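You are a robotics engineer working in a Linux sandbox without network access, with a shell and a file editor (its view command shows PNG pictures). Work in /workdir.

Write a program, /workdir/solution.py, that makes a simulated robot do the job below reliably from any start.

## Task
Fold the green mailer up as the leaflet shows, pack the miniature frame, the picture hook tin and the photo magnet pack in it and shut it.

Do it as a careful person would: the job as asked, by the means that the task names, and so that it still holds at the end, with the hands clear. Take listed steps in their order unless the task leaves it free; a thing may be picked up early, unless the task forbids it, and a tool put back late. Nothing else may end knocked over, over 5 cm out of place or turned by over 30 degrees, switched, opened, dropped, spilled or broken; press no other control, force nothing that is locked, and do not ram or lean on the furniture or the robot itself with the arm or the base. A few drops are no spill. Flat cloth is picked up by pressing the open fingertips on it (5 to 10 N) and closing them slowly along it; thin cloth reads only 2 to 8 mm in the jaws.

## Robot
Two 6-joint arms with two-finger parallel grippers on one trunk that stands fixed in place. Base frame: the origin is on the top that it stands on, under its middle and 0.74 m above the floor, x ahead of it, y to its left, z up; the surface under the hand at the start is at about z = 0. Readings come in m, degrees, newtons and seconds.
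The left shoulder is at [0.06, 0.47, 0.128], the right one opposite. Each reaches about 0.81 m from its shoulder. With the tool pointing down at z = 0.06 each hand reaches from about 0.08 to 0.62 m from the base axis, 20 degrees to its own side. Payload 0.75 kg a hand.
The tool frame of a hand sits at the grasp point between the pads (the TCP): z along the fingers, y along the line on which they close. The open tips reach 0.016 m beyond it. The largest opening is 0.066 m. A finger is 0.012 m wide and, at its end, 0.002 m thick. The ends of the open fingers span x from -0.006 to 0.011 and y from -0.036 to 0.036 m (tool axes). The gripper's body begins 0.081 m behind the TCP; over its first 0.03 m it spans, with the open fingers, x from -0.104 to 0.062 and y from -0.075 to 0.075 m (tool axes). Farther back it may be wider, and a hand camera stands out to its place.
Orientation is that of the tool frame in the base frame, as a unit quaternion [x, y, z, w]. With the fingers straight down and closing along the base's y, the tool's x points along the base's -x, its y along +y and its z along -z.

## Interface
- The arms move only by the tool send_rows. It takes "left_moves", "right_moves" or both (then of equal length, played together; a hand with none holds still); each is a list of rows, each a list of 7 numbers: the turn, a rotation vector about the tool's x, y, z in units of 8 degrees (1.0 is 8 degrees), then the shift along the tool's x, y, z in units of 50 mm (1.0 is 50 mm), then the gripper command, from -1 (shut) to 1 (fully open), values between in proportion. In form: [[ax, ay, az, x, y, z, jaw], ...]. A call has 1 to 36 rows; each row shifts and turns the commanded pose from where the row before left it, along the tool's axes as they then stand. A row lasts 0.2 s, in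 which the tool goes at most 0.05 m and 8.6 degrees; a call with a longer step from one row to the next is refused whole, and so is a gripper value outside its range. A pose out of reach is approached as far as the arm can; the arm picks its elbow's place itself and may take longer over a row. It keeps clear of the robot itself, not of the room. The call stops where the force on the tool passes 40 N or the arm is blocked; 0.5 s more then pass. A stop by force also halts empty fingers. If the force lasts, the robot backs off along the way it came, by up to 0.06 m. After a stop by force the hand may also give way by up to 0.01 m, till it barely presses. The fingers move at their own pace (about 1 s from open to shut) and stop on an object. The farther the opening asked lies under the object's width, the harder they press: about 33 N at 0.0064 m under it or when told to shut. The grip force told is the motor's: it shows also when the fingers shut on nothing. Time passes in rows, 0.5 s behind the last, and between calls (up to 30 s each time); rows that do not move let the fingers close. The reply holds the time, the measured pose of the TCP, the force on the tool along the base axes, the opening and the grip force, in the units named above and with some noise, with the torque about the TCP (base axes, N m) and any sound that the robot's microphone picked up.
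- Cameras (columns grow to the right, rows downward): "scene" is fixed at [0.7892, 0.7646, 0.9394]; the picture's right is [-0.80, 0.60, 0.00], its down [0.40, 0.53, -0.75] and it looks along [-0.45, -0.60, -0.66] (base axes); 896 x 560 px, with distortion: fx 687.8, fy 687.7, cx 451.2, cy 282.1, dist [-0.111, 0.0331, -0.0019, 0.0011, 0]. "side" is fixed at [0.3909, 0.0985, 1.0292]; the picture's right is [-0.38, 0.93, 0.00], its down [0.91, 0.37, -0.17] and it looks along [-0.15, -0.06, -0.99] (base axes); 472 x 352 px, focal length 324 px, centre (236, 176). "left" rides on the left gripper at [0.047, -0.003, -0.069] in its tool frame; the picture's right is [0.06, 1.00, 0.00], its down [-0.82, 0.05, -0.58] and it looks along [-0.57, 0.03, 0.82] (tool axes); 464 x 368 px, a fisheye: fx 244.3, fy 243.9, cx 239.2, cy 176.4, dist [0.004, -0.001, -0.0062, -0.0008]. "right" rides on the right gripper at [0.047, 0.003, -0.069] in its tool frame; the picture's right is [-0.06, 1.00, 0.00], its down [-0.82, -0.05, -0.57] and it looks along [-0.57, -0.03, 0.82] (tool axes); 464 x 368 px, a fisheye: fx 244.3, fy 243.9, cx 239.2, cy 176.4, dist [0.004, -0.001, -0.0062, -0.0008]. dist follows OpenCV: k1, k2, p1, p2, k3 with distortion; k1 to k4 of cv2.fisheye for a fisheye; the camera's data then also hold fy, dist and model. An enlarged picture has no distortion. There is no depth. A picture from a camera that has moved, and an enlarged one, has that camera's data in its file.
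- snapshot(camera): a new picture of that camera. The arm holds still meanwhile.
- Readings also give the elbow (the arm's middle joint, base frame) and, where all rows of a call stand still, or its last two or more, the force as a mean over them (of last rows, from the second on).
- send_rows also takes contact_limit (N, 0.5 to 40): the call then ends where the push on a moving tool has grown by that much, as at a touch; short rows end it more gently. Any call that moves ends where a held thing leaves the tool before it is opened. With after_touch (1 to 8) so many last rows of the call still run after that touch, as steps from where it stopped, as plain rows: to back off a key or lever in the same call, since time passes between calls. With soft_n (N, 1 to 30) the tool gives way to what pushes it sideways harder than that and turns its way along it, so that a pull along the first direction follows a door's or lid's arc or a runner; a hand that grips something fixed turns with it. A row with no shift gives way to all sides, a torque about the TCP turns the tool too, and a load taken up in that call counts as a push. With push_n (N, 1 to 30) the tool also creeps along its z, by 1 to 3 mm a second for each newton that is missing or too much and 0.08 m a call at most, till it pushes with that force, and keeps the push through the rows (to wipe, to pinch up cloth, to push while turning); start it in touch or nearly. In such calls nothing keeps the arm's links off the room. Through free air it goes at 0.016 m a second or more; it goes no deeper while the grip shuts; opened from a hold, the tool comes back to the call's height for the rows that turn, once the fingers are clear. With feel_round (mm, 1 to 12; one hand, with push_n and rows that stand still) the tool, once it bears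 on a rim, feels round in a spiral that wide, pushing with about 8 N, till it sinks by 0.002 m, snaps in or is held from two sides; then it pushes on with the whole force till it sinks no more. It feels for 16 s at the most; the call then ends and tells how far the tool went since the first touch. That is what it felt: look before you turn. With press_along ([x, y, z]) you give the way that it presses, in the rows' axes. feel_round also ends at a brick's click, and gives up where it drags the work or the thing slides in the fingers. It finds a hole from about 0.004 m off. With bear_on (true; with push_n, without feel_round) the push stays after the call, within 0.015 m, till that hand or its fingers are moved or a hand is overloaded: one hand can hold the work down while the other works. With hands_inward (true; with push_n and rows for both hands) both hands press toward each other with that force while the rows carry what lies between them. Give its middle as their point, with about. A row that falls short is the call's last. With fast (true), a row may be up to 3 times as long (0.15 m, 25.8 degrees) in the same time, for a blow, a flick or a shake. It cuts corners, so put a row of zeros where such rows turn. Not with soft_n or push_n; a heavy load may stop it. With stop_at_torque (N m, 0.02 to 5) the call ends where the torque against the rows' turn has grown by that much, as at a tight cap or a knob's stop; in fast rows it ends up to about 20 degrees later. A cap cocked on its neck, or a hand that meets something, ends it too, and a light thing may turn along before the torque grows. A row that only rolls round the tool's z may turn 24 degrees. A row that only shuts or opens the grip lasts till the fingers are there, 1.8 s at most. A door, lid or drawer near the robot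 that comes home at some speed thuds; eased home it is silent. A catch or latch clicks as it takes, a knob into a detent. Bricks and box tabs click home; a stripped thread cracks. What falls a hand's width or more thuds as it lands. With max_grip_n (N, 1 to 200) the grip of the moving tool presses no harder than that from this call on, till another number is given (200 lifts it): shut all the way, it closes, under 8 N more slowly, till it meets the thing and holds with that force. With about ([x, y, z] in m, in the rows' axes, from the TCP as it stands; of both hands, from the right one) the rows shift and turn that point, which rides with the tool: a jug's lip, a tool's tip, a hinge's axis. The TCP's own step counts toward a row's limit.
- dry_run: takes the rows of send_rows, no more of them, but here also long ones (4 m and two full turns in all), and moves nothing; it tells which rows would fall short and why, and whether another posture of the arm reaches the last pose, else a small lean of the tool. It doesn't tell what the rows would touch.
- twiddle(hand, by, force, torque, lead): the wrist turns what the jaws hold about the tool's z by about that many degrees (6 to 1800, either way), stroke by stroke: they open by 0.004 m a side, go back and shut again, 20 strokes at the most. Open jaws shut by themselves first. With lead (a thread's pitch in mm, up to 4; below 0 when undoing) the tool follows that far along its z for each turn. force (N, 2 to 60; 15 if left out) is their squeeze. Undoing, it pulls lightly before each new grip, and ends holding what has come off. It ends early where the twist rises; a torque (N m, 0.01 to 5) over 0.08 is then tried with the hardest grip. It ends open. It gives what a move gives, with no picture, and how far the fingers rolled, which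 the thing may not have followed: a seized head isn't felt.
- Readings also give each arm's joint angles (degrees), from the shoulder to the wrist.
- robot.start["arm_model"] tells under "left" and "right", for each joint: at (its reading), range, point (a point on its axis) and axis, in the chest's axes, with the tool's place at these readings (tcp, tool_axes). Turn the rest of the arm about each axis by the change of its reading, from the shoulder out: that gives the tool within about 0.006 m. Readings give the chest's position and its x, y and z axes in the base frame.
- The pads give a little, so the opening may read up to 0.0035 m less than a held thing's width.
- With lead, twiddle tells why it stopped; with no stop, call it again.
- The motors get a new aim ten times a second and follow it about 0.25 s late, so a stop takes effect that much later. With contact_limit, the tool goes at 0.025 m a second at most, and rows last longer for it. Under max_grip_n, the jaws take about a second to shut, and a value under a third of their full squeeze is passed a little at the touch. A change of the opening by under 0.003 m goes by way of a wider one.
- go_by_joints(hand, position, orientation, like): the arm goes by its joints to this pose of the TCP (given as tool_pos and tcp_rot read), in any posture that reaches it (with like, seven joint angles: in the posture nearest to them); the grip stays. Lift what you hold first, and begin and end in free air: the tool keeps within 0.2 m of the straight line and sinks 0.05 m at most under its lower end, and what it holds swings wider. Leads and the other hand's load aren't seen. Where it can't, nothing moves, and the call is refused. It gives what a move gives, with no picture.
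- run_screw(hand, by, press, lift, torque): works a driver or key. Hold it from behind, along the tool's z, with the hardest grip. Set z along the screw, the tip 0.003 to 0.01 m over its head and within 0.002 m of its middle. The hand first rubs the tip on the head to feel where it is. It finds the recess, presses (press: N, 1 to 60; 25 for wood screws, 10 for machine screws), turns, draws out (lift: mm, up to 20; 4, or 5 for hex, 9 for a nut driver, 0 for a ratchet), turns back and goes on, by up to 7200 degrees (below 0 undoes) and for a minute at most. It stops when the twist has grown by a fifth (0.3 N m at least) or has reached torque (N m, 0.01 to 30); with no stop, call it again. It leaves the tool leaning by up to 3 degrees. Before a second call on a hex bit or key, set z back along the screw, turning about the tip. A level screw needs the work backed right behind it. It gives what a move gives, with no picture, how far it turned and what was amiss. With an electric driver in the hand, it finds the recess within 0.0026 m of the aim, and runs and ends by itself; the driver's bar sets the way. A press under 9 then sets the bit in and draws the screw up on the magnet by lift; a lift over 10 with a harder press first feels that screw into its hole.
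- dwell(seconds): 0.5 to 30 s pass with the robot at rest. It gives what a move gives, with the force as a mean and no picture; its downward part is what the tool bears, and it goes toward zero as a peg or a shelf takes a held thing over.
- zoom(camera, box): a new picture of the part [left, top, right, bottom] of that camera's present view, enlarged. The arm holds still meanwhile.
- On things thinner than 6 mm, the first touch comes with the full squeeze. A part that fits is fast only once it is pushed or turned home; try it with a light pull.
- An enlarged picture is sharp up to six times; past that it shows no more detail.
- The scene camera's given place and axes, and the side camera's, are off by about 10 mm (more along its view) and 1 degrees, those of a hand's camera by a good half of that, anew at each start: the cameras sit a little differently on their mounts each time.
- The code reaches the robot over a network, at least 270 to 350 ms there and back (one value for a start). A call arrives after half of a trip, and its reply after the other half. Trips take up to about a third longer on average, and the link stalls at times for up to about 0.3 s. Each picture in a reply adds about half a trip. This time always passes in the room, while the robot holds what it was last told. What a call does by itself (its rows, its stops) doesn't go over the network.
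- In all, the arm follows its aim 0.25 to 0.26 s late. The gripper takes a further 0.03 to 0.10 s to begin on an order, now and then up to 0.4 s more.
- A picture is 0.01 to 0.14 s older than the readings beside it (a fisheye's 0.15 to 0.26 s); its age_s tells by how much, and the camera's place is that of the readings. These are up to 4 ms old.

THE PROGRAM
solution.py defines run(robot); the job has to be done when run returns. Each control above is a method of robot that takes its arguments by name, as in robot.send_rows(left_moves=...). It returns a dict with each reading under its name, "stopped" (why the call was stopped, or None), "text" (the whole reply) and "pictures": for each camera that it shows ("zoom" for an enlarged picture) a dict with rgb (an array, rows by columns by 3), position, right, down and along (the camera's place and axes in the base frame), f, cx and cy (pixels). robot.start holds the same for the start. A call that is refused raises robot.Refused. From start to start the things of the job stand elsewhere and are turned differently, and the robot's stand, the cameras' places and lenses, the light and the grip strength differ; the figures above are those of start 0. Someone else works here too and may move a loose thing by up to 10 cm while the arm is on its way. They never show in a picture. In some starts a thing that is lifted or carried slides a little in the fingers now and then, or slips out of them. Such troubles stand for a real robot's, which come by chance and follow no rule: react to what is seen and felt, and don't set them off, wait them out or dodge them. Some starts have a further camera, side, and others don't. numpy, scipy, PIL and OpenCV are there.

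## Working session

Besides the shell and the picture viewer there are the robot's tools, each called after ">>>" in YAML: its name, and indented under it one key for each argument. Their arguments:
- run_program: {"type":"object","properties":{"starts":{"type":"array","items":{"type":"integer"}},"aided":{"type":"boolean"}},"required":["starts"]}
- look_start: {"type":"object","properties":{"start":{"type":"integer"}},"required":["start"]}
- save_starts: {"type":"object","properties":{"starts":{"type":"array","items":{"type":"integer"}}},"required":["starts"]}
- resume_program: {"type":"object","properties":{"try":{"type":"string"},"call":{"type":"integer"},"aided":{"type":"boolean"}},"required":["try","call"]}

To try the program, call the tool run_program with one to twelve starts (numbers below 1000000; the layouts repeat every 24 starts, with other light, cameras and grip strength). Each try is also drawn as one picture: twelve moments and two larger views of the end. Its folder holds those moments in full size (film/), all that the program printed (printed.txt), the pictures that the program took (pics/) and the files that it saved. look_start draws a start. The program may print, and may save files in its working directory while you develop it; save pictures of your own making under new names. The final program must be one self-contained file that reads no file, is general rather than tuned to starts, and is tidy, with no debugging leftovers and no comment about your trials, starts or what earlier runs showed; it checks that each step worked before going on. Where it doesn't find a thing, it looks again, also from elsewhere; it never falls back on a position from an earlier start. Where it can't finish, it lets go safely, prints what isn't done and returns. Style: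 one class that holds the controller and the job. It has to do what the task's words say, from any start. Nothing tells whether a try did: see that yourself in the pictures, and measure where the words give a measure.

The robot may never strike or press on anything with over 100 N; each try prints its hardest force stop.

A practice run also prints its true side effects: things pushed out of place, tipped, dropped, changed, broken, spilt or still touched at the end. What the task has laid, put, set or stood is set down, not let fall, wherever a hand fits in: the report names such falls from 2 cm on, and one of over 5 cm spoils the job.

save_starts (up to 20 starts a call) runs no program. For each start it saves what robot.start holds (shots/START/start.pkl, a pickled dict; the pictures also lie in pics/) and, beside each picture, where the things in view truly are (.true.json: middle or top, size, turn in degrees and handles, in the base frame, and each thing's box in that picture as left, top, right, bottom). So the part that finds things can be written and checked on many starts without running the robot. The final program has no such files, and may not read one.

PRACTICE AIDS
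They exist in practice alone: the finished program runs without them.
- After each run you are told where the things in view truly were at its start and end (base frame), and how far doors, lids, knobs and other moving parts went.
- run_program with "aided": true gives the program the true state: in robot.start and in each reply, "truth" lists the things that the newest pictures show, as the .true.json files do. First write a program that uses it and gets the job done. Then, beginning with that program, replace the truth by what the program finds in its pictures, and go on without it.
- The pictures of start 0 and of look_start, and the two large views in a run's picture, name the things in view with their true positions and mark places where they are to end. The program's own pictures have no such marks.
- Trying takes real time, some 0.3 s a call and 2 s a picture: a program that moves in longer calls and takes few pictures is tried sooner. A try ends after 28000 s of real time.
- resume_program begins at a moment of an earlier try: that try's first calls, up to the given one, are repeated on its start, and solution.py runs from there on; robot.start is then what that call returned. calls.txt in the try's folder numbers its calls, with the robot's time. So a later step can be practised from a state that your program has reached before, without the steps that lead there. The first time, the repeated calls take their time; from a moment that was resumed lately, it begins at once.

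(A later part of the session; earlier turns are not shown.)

View /tmp/all.jpg

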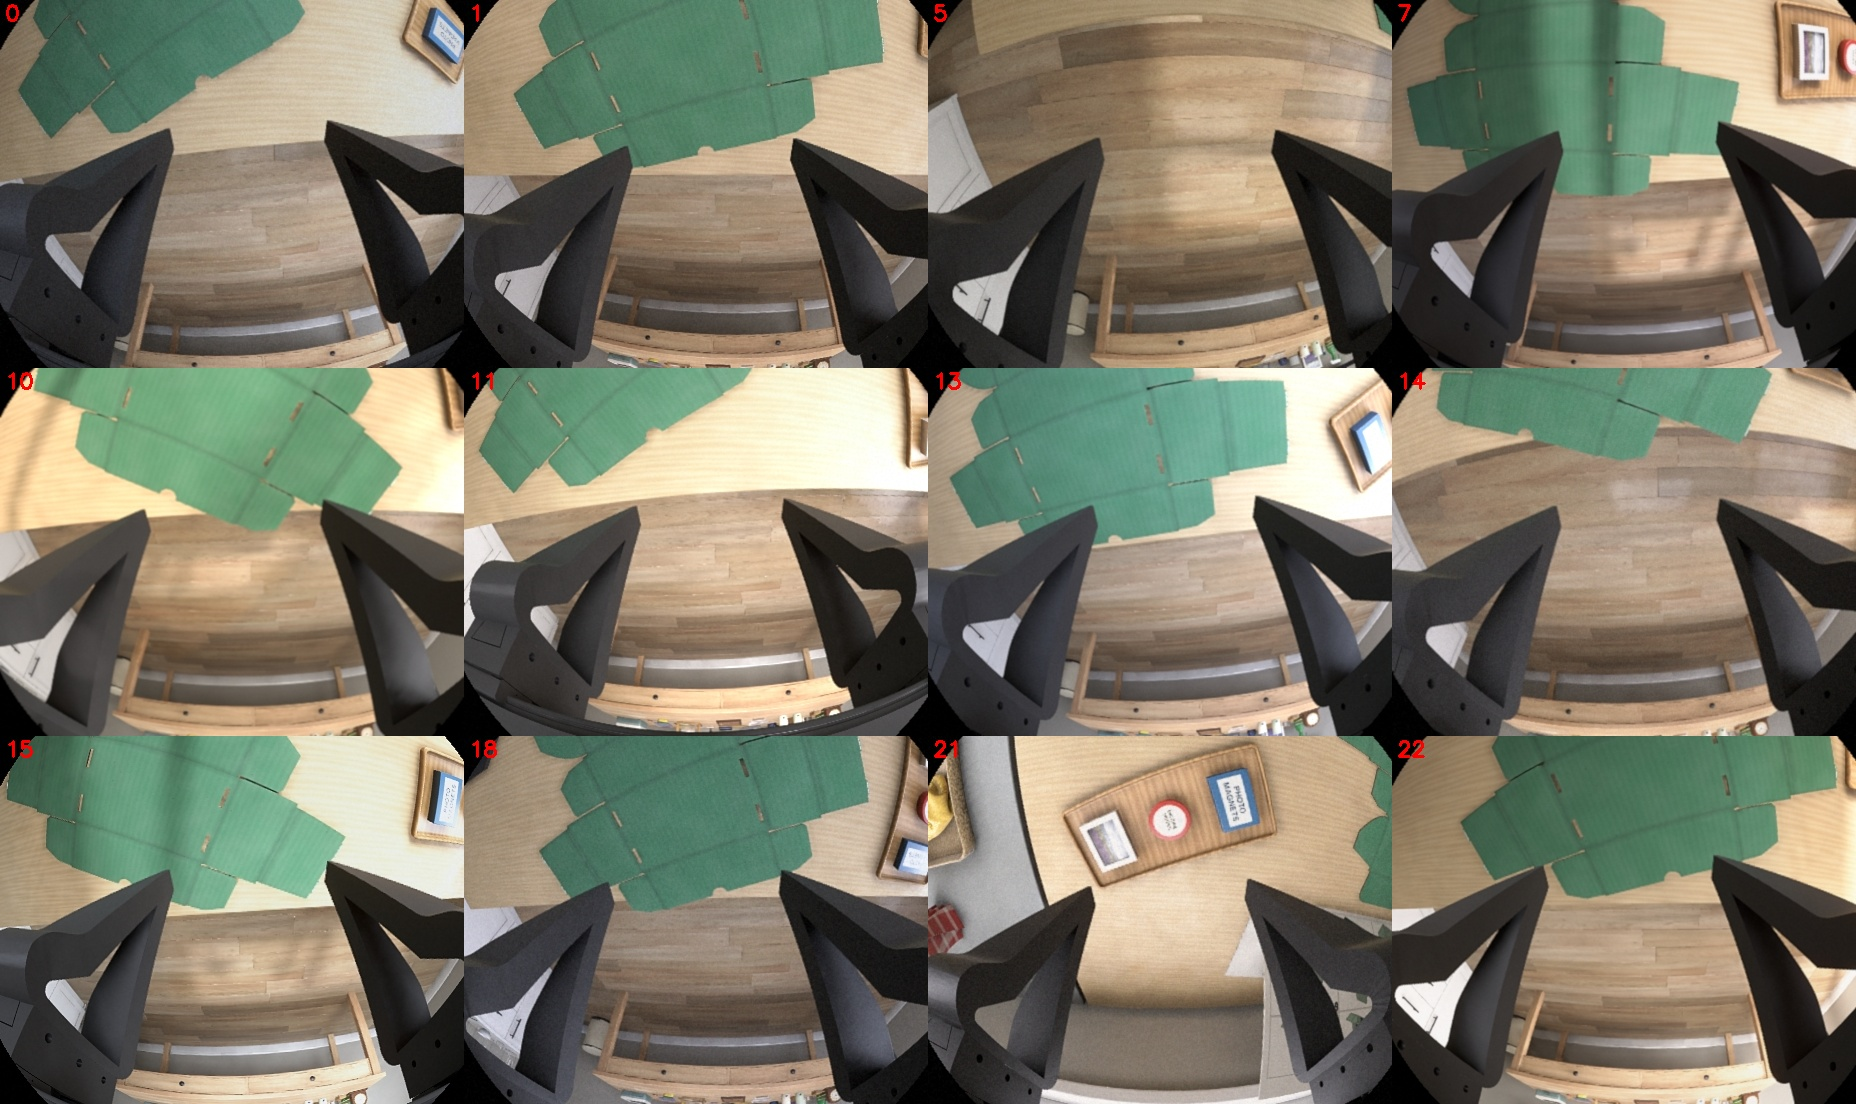

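```bash
cd /workdir && ls dev && wc -l dev/*.py && cat dev/lib.py
```

```text
chk.py
e1.py
e10.py
e11.py
e12.py
e13.py
e14.py
e15.py
e16.py
e2.py
e3.py
e4.py
e5.py
e6.py
e7.py
e8.py
e9.py
fric.py
fric2.py
job.py
job0.py
job1.py
job2.py
kin.py
last.sh
lib.py
lib0.py
mk.py
mock.py
plan.py
pnp.pkl
pnp.py
stiff.py
top.py
tour.py
vis.py
    26 dev/chk.py
    17 dev/e1.py
    17 dev/e10.py
     4 dev/e11.py
     3 dev/e12.py
     3 dev/e13.py
     3 dev/e14.py
     3 dev/e15.py
     2 dev/e16.py
    16 dev/e2.py
    18 dev/e3.py
    14 dev/e4.py
    25 dev/e5.py
    16 dev/e6.py
    19 dev/e7.py
    28 dev/e8.py
    27 dev/e9.py
    29 dev/fric.py
    19 dev/fric2.py
   251 dev/job.py
    87 dev/job0.py
   108 dev/job1.py
   251 dev/job2.py
    32 dev/kin.py
   190 dev/lib.py
   116 dev/lib0.py
     8 dev/mk.py
    57 dev/mock.py
    46 dev/plan.py
    66 dev/pnp.py
    20 dev/stiff.py
    12 dev/top.py
    38 dev/tour.py
    24 dev/vis.py
  1595 total
import numpy as np, time, pickle, cv2
from scipy.spatial.transform import Rotation as Ro, Slerp
LOG=open('log.txt','w')
def log(*a): print(*a,file=LOG,flush=True)
def unit(v): v=np.asarray(v,float); return v/np.linalg.norm(v)
def rot(ax,a): return Ro.from_rotvec(unit(ax)*np.radians(a)).as_matrix()
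def rz(a): c,s=np.cos(np.radians(a)),np.sin(np.radians(a)); return np.array([[c,-s,0],[s,c,0],[0,0,1]])
def ry(a): c,s=np.cos(np.radians(a)),np.sin(np.radians(a)); return np.array([[c,0,s],[0,1,0],[-s,0,c]])
def rx(a): c,s=np.cos(np.radians(a)),np.sin(np.radians(a)); return np.array([[1,0,0],[0,c,-s],[0,s,c]])
def frame(z,x=None,y=None):
    z=unit(z)
    if x is not None:
        x=unit(np.array(x,float)-z*np.dot(x,z)); y=np.cross(z,x)
    else:
        y=unit(np.array(y,float)-z*np.dot(y,z)); x=np.cross(y,z)
    return np.stack([x,y,z],1)
def lean(tilt,toward):
    t,a=np.radians([tilt,toward]); return np.array([np.sin(t)*np.cos(a),np.sin(t)*np.sin(a),-np.cos(t)])
def arc(hinge,dirv,r,a):
    a=np.radians(a); return np.array(hinge,float)+r*(np.cos(a)*np.array(dirv,float)+np.sin(a)*np.array([0,0,1.]))
def ri(v): return str(np.round(v).astype(int).tolist()).replace(' ','')
HANDS=('left','right'); SIDE={'left':1,'right':-1}
K=np.array([43,265,227,10,37,10.4]); LO=np.array([-175,-104,2,-175,-105,-175]); HI=np.array([175,70,178,175,126,175])
def fk(h,q,full=False):
    sg=SIDE[h]; S=np.array([0.06,0.47*sg,0.128]); A=rz(-sg*q[0])
    E=S+A@ry(q[1]+11.3)[:,2]*0.3059; F=A@ry(q[1]+q[2]); W=E+F[:,2]*0.3; G=F@rz(-sg*q[3]); R=G@ry(q[4])@rz(-sg*q[5])
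    p=W+0.2*R[:,2]
    if full: return p,R,[(S,np.array([0,0,-sg])),(S,A[:,1]),(E,A[:,1]),(W,-sg*F[:,2]),(W,G[:,1]),(W,-sg*R[:,2])]
    return p,R
def ik(h,p,R,near=None):
    sg=SIDE[h]; Wc=p-0.2*R[:,2]-[0.06,0.47*sg,0.128]
    az=np.degrees(np.arctan2(Wc[1],Wc[0])); r=np.hypot(*Wc[:2]); D=np.linalg.norm(Wc); a,b=0.3059,0.3
    if D>a+b: return None
    up=np.arctan2(r,Wc[2])-np.arccos((a*a+D*D-b*b)/(2*a*D)); fo=np.degrees(np.arctan2(r-a*np.sin(up),Wc[2]-a*np.cos(up)))
    M=(rz(az)@ry(fo)).T@R; e=np.degrees([np.arctan2(M[1,2],M[0,2]),np.arccos(np.clip(M[2,2],-1,1)),np.arctan2(M[2,1],-M[2,0])])
    q2=np.degrees(up)-11.3; q=np.array([-sg*az,q2,fo-q2,-sg*e[0],e[1],-sg*e[2]])
    if near is None: return q
    c=[q,q*[1,1,1,1,-1,1]+[0,0,0,180,0,180]]; c=[near+(x-near+180)%360-180 for x in c]
    return min(c,key=lambda x:abs(x-near).sum())
def lag(q,b):
    g=6.3*np.sin(np.radians(q[1]+11.3))+3.8*np.sin(np.radians(q[1]+q[2]))
    return np.array([0.07,0.153*g-0.265,0.08,-0.88,0.11,0.34])-b*np.array([0.12,0.247+0.079*g,0.47,0.29,0.22,0.22])
class Pose:
    "p: fingertip point in the base frame (m), R: tool axes, jaw: opening in mm, F: force to exert"
    def __init__(s,p,R,jaw,F=(0,0,0)): s.p,s.R,s.jaw,s.F=np.array(p,float),R,jaw,np.array(F,float)
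TIP=0.015
class Dev:
    def __init__(s,robot,state=None):
        s.robot=robot; s.r=robot.start; s.n=0; s.truth={}; s.O=np.zeros(3); s.yaw=0.
        s.dq={h:np.zeros(6) for h in HANDS}; s.cmd={}; s.at={}; s.b={}; s.qd={}; s.trim={}; s.shown={}; s.brace=None
        if state: s.__dict__.update(pickle.loads(state))
        else:
            s.cams={k:{a:b for a,b in v.items() if a!='rgb'}|{'shape':v['rgb'].shape} for k,v in robot.start['pictures'].items()}
            for h in HANDS: s.resync(h); s.at[h].jaw=66
        s.take(s.r); s.marks={}; s.pics=[]
    def read(s,h): return np.array(s.r[h+'_tool_pos']),Ro.from_quat(s.r[h+'_tcp_rot']).as_matrix()
    def q(s,h):
        j=np.delete(s.r[h+'_joint angles'],2); q=ik(h,*s.read(h),near=j); return (j if q is None else q)+s.dq[h]
    def here(s,h):
        p,R=fk(h,s.q(h)); return Pose(p+R[:,2]*TIP,R,s.at[h].jaw if h in s.at else 66)
    def resync(s,h):
        s.cmd[h]=s.read(h); s.at[h]=s.here(h); s.qd[h]=s.q(h); s.b[h]=np.zeros(6); s.trim[h]=np.zeros(6); s.settle(h)
    def settle(s,h):
        q=s.q(h); s.cmd[h]=fk(h,q-s.dq[h]-lag(q,s.b[h]))
    def setdq(s,h,dq): s.dq[h]=np.array(dq,float); s.at[h]=s.here(h); s.qd[h]=s.q(h)
    def mark(s,name):
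        s.marks[name]=(s.n,pickle.dumps({k:v for k,v in s.__dict__.items() if k not in('robot','r','marks','pics','at')}|{'at_':{h:vars(a) for h,a in s.at.items()}}))
        pickle.dump(s.marks,open('marks.pkl','wb')); log('MARK',name,s.n)
    def take(s,r):
        if hasattr(s,'at_'): s.at={h:Pose(**a) for h,a in s.at_.items()}; del s.at_
        if 'time' in r: s.r=r
        s.seen={t['name']:t for t in r.get('truth',[])}; s.truth.update(s.seen)
    def call(s,name,**k):
        r=getattr(s.robot,name)(**k); s.n+=1; s.take(r)
        if r.get('stopped') and 'as was asked' not in r['stopped']: log('  STOP',r['stopped'][:150])
        for l in r['text'].split('\n'):
            if 'sound' in l or 'click' in l or 'heard' in l or 'short' in l: log('  TEXT',l[:170])
        return r
    def sync(s):
        m=s.truth['green mailer']; s.O=np.array([*m['centre'][:2],0]); s.yaw=m['yaw']-90
        f=[s.truth[n] for n in s.seen if n.startswith('green mailer ') and 'pivot' in s.truth[n] and n.endswith(('outer wall',))]
        if f:
            d=(np.array(f[0]['pivot'])-s.O)*(1 if 'right' in f[0]['name'] else -1); s.yaw=(s.yaw+np.clip((np.degrees(np.arctan2(d[1],d[0]))-90-s.yaw+180)%360-180,-.5,.5)*0.6)
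    def W(s,p): return s.O+rz(s.yaw)@(np.array(p,float)/1000)
    def M(s,p): return rz(-s.yaw)@(np.array(p)-s.O)*1000
    def pose(s,p,R,jaw=0,off=(0,0,0),F=(0,0,0)):
        R=rz(s.yaw)@R; return Pose(s.W(p)-R@np.array(off)/1000,R,jaw,rz(s.yaw)@F)
    def rel(s,h,d,jaw=None,F=None):
        a=s.at[h]; return Pose(a.p+rz(s.yaw)@np.array(d)/1000,a.R,a.jaw if jaw is None else jaw,a.F if F is None else rz(s.yaw)@F)
    def aim(s,h,g):
        q=ik(h,g.p-g.R[:,2]*TIP,g.R,s.qd[h])
        if q is None or (q<LO).any() or (q>HI).any(): raise RuntimeError(f'{h} cannot reach {s.M(g.p).round()} {q}')
        s.b[h]=np.clip(s.b[h]+(q-s.qd[h])/0.08*(not s.raw and not(s.brace and s.brace[0]==h)),-1,1); s.qd[h]=q
        tau=np.array([a@np.cross(g.p-o,g.F) for o,a in fk(h,q,True)[2]])
        return fk(h,q-s.dq[h]-lag(q,s.b[h])+s.trim[h]+np.degrees(tau/K))
    def move(s,left=None,right=None,v=0.18,w=36,hold=0,raw=False,**kw):
        s.raw=raw
        paths={h:(p if isinstance(p,list) else [p]) for h,p in(('left',left),('right',right)) if p}
        if s.brace and s.brace[0] in paths: s.brace=None
        if s.brace and not kw:
            h,p,R,jaw,n=s.brace; paths[h]=[Pose(p,R,jaw,[*-0.6*g.F[:2],-n]) for g in paths[HANDS[h=='left']]]
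        rows={h:[] for h in paths}
        for i in range(max(len(p) for p in paths.values())):
            goal={h:p[min(i,len(p)-1)] for h,p in paths.items()}; A=dict(s.at); turn={h:Ro.from_matrix(A[h].R.T@g.R).as_rotvec() for h,g in goal.items()}
            k=int(np.ceil(max(max(1,np.linalg.norm(g.p-A[h].p)/((v[i] if isinstance(v,list) else v)*0.2),np.degrees(np.linalg.norm(turn[h]))/(w*0.2)) for h,g in goal.items())-1e-6))
            for t in np.arange(1,k+1)/k:
                aims={h:s.aim(h,Pose(A[h].p+t*(g.p-A[h].p),A[h].R@Ro.from_rotvec(t*turn[h]).as_matrix(),g.jaw,A[h].F+t*(g.F-A[h].F))) for h,g in goal.items()}
                st={h:(a[0]-s.cmd[h][0],Ro.from_matrix(s.cmd[h][1].T@a[1]).as_rotvec()) for h,a in aims.items()}
                m=int(max(max(np.linalg.norm(d)/0.0495,np.linalg.norm(r)/0.148) for d,r in st.values()))+1
                for h,(d,r) in st.items():
                    for j in range(m):
                        R=s.cmd[h][1]@Ro.from_rotvec(r*j/m).as_matrix()
                        rows[h].append([*map(float,np.degrees(r)/8/m),*map(float,R.T@d/0.05/m),float(goal[h].jaw/33-1)])
                    s.cmd[h]=aims[h]
            s.at.update(goal)
        for h in rows: rows[h]+=[[0.]*6+[rows[h][-1][6]]]*hold
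        for i in range(0,len(next(iter(rows.values()))),36):
            r=s.call('send_rows',**{h+'_moves':x[i:i+36] for h,x in rows.items()},**kw)
            if r['stopped'] or 'out of reach' in r['text']:
                r['stopped']=r['stopped'] or 'short'
                for h in HANDS: s.resync(h)
                break
        return r
    def fly(s,left=None,right=None,**kw):
        r=s.move(left,right,**kw)
        for h,p in(('left',left),('right',right)):
            if p and not r['stopped']: s.settle(h)
        return r
    def angles(s):
        return ' '.join(f"{short(n)}={t['now']:.0f}" for n,t in sorted(s.seen.items()) if abs(t.get('now',0))>=0.95)
    def show(s,tag):
        s.sync(); y0=getattr(s,'y0',s.yaw); s.y0=s.yaw
        if abs(y0-s.yaw)>15 and tag!='slide': s.look('spun'); s.show('spun'); raise RuntimeError('spun')
        o=[f"{h[0].upper()} {ri(s.M(s.here(h).p))} e{ri(s.M(s.here(h).p)-s.M(s.at[h].p))} F{ri(rz(-s.yaw)@s.r[h+'_force'])} w{s.r[h+'_gripper_width']*1000:.0f}" for h in HANDS if s.shown.get(h) is None or np.linalg.norm(s.shown[h]-s.here(h).p)>0.002]
        s.shown={h:s.here(h).p for h in HANDS}
        m=s.truth.get('green mailer')
        log(f"[{s.n}] {tag}:",' | '.join(o),'| box',*((ri(np.array(m['centre'])*1000),round(m['yaw']-90),m['tilt'] or '') if m else ()),'|',s.angles())
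    def proj(s,c,P):
        d=np.asarray(P)-c['position']; return np.array([c['f']*(d@c['right'])/(d@c['along'])+c['cx'],c['f']*(d@c['down'])/(d@c['along'])+c['cy']])
    def look(s,tag,cam='scene',at=(0,0,40),size=220):
        if cam in HANDS: r=s.call('snapshot',camera=cam); p=r['pictures'][cam]
        else:
            c=s.cams[cam]; P=s.W(at); u=s.proj(c,P); h=c['f']*size/1000/np.linalg.norm(P-c['position']); H,Wd=c['shape'][:2]
            box=[max(0,u[0]-h),max(0,u[1]-h*H/Wd),min(Wd,u[0]+h),min(H,u[1]+h*H/Wd)]
            r=s.call('zoom',camera=cam,box=[int(b) for b in box]); p=r['pictures']['zoom']
        im=p['rgb'][...,::-1].copy(); im=cv2.resize(im,(int(im.shape[1]*300/im.shape[0]),300),interpolation=cv2.INTER_AREA)
        t=np.zeros((300,480,3),np.uint8); t[:,:im.shape[1]]=im[:,:480]
        cv2.putText(t,f'{s.n} {tag}',(5,20),0,0.6,(0,0,255),2); s.pics.append(t)
        P=s.pics+[t*0]*(-len(s.pics)%3)
        cv2.imwrite('sheet.jpg',np.vstack([np.hstack(P[i:i+3]) for i in range(0,len(P),3)]))
        return p
CAL={(241,-77):{'left':[.2,-1.6,2,1.8,-3.6,0],'right':[0]*6},(320,-36):{'left':[-.1,.2,-.3,-1.2,1.3,.4],'right':[-1.9,-.5,.5,3.5,1.2,-3.2]},(246,-76):{'left':[.4,-.4,.4,-.8,-.9,2.6],'right':[.9,1,-1.2,-3.6,2.1,-.7]}}
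def known(s):
    s.sync(); key=tuple(int(round(v*1000)) for v in s.O[:2])
    for h in HANDS: s.setdq(h,CAL[key][h])
    return {241:2,320:4,246:16}[key[0]]
def touch(s,n=7,**G):
    s.move(**{h:Pose(g.p,g.R,g.jaw,(0,0,-n)) for h,g in G.items()},v=.04,hold=1)
    for h in G: s.at[h].p[2]=s.here(h).p[2]
def bear(s,h,n=8,rows=10,along=(0,0,-1)):
    R=s.cmd[h][1]; s.call('send_rows',**{h+'_moves':[[0.]*6+[s.at[h].jaw/33-1]]*rows},push_n=n,bear_on=True,press_along=(R.T@rz(s.yaw)@np.array(along,float)).tolist())
    s.resync(h)
def _tree():
    T={'base':(None,(0,0),(1,0),[(-56.5,-93.2),(56.5,-93.2),(56.5,93.2),(-56.5,93.2)])}
    sym=lambda h:h+[(x,-y) for x,y in h[::-1]]
    T['front']=('base',(56.5,0),(1,0),sym([(56.5,91.6),(127.5,91.6),(127.5,11),(121,9),(116.5,1)]))
    T['back']=('base',(-56.5,0),(-1,0),sym([(-56.5,91.6),(-127.3,91.6)]))
    T['lid']=('back',(-127.3,0),(-1,0),sym([(-127.3,83),(-236,83)]))
    T['tuck']=('lid',(-236,0),(-1,0),sym([(-236,78),(-280,78),(-287.5,76.5),(-294,72),(-298.5,65.5),(-300,58)]))
    for g,n in((1,'+'),(-1,'-')):
        f=lambda P,w=1:[(w*x,g*y) for x,y in P]; ear=[(59,90),(59,140),(63,143.8),(109,143.8),(123,119),(125,90)]
        T['fear'+n]=('front',(0,90*g),(0,g),f(ear)); T['bear'+n]=('back',(0,90*g),(0,g),f(ear,-1))
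        T['wing'+n]=('lid',(0,82*g),(0,g),f([(-229,82),(-206.3,145.5),(-175,145.5),(-155.6,129),(-143,116),(-136,105.5),(-130.5,92),(-129.5,82)]))
        T['outer'+n]=('base',(0,93.2*g),(0,g),f([(-57.5,93.2),(-57.5,164.3),(57.5,164.3),(57.5,93.2)]))
        T['top'+n]=('outer'+n,(0,164.3*g),(0,g),f([(-56,164.3),(-54,171.2),(54,171.2),(56,164.3)]))
        T['inner'+n]=('top'+n,(0,171.2*g),(0,g),f([(-54,171.2),(-51,242.5),(51,242.5),(54,171.2)]))
    return T
TREE=_tree()
def panels(ang):
    out={}
    for n,(par,h,d,poly) in TREE.items():
        R,t=out[par][:2] if par else (np.eye(3),np.zeros(3)); h=np.array([*h,1.5]); Q=rot(np.cross([*d,0],[0,0,1]),ang.get(n,0))
        R,t=R@Q,t+R@(h-Q@h); out[n]=(R,t,np.c_[poly,np.full(len(poly),1.5)]@R.T+t)
    return out
def short(n):
    w=n.split()[2:]; g={'right':'+','left':'-'}.get(w[0],''); w=' '.join(w[1:] if g else w)
    return {'front wall':'front','back wall':'back','front ear':'fear','back ear':'bear','lid wing':'wing','outer wall':'outer','wall top':'top','inner wall':'inner','lid':'lid','tuck flap':'tuck'}.get(w,w.split()[-1])+g
def tool(tilt,az,roll=0):
    "tool leaning by tilt toward azimuth az (wrist side); roll 0: jaws close in the lean plane, tool x to the left of az"
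    return rz(az)@ry(tilt)@frame((0,0,-1),x=(0,1,0))@rz(roll)
```

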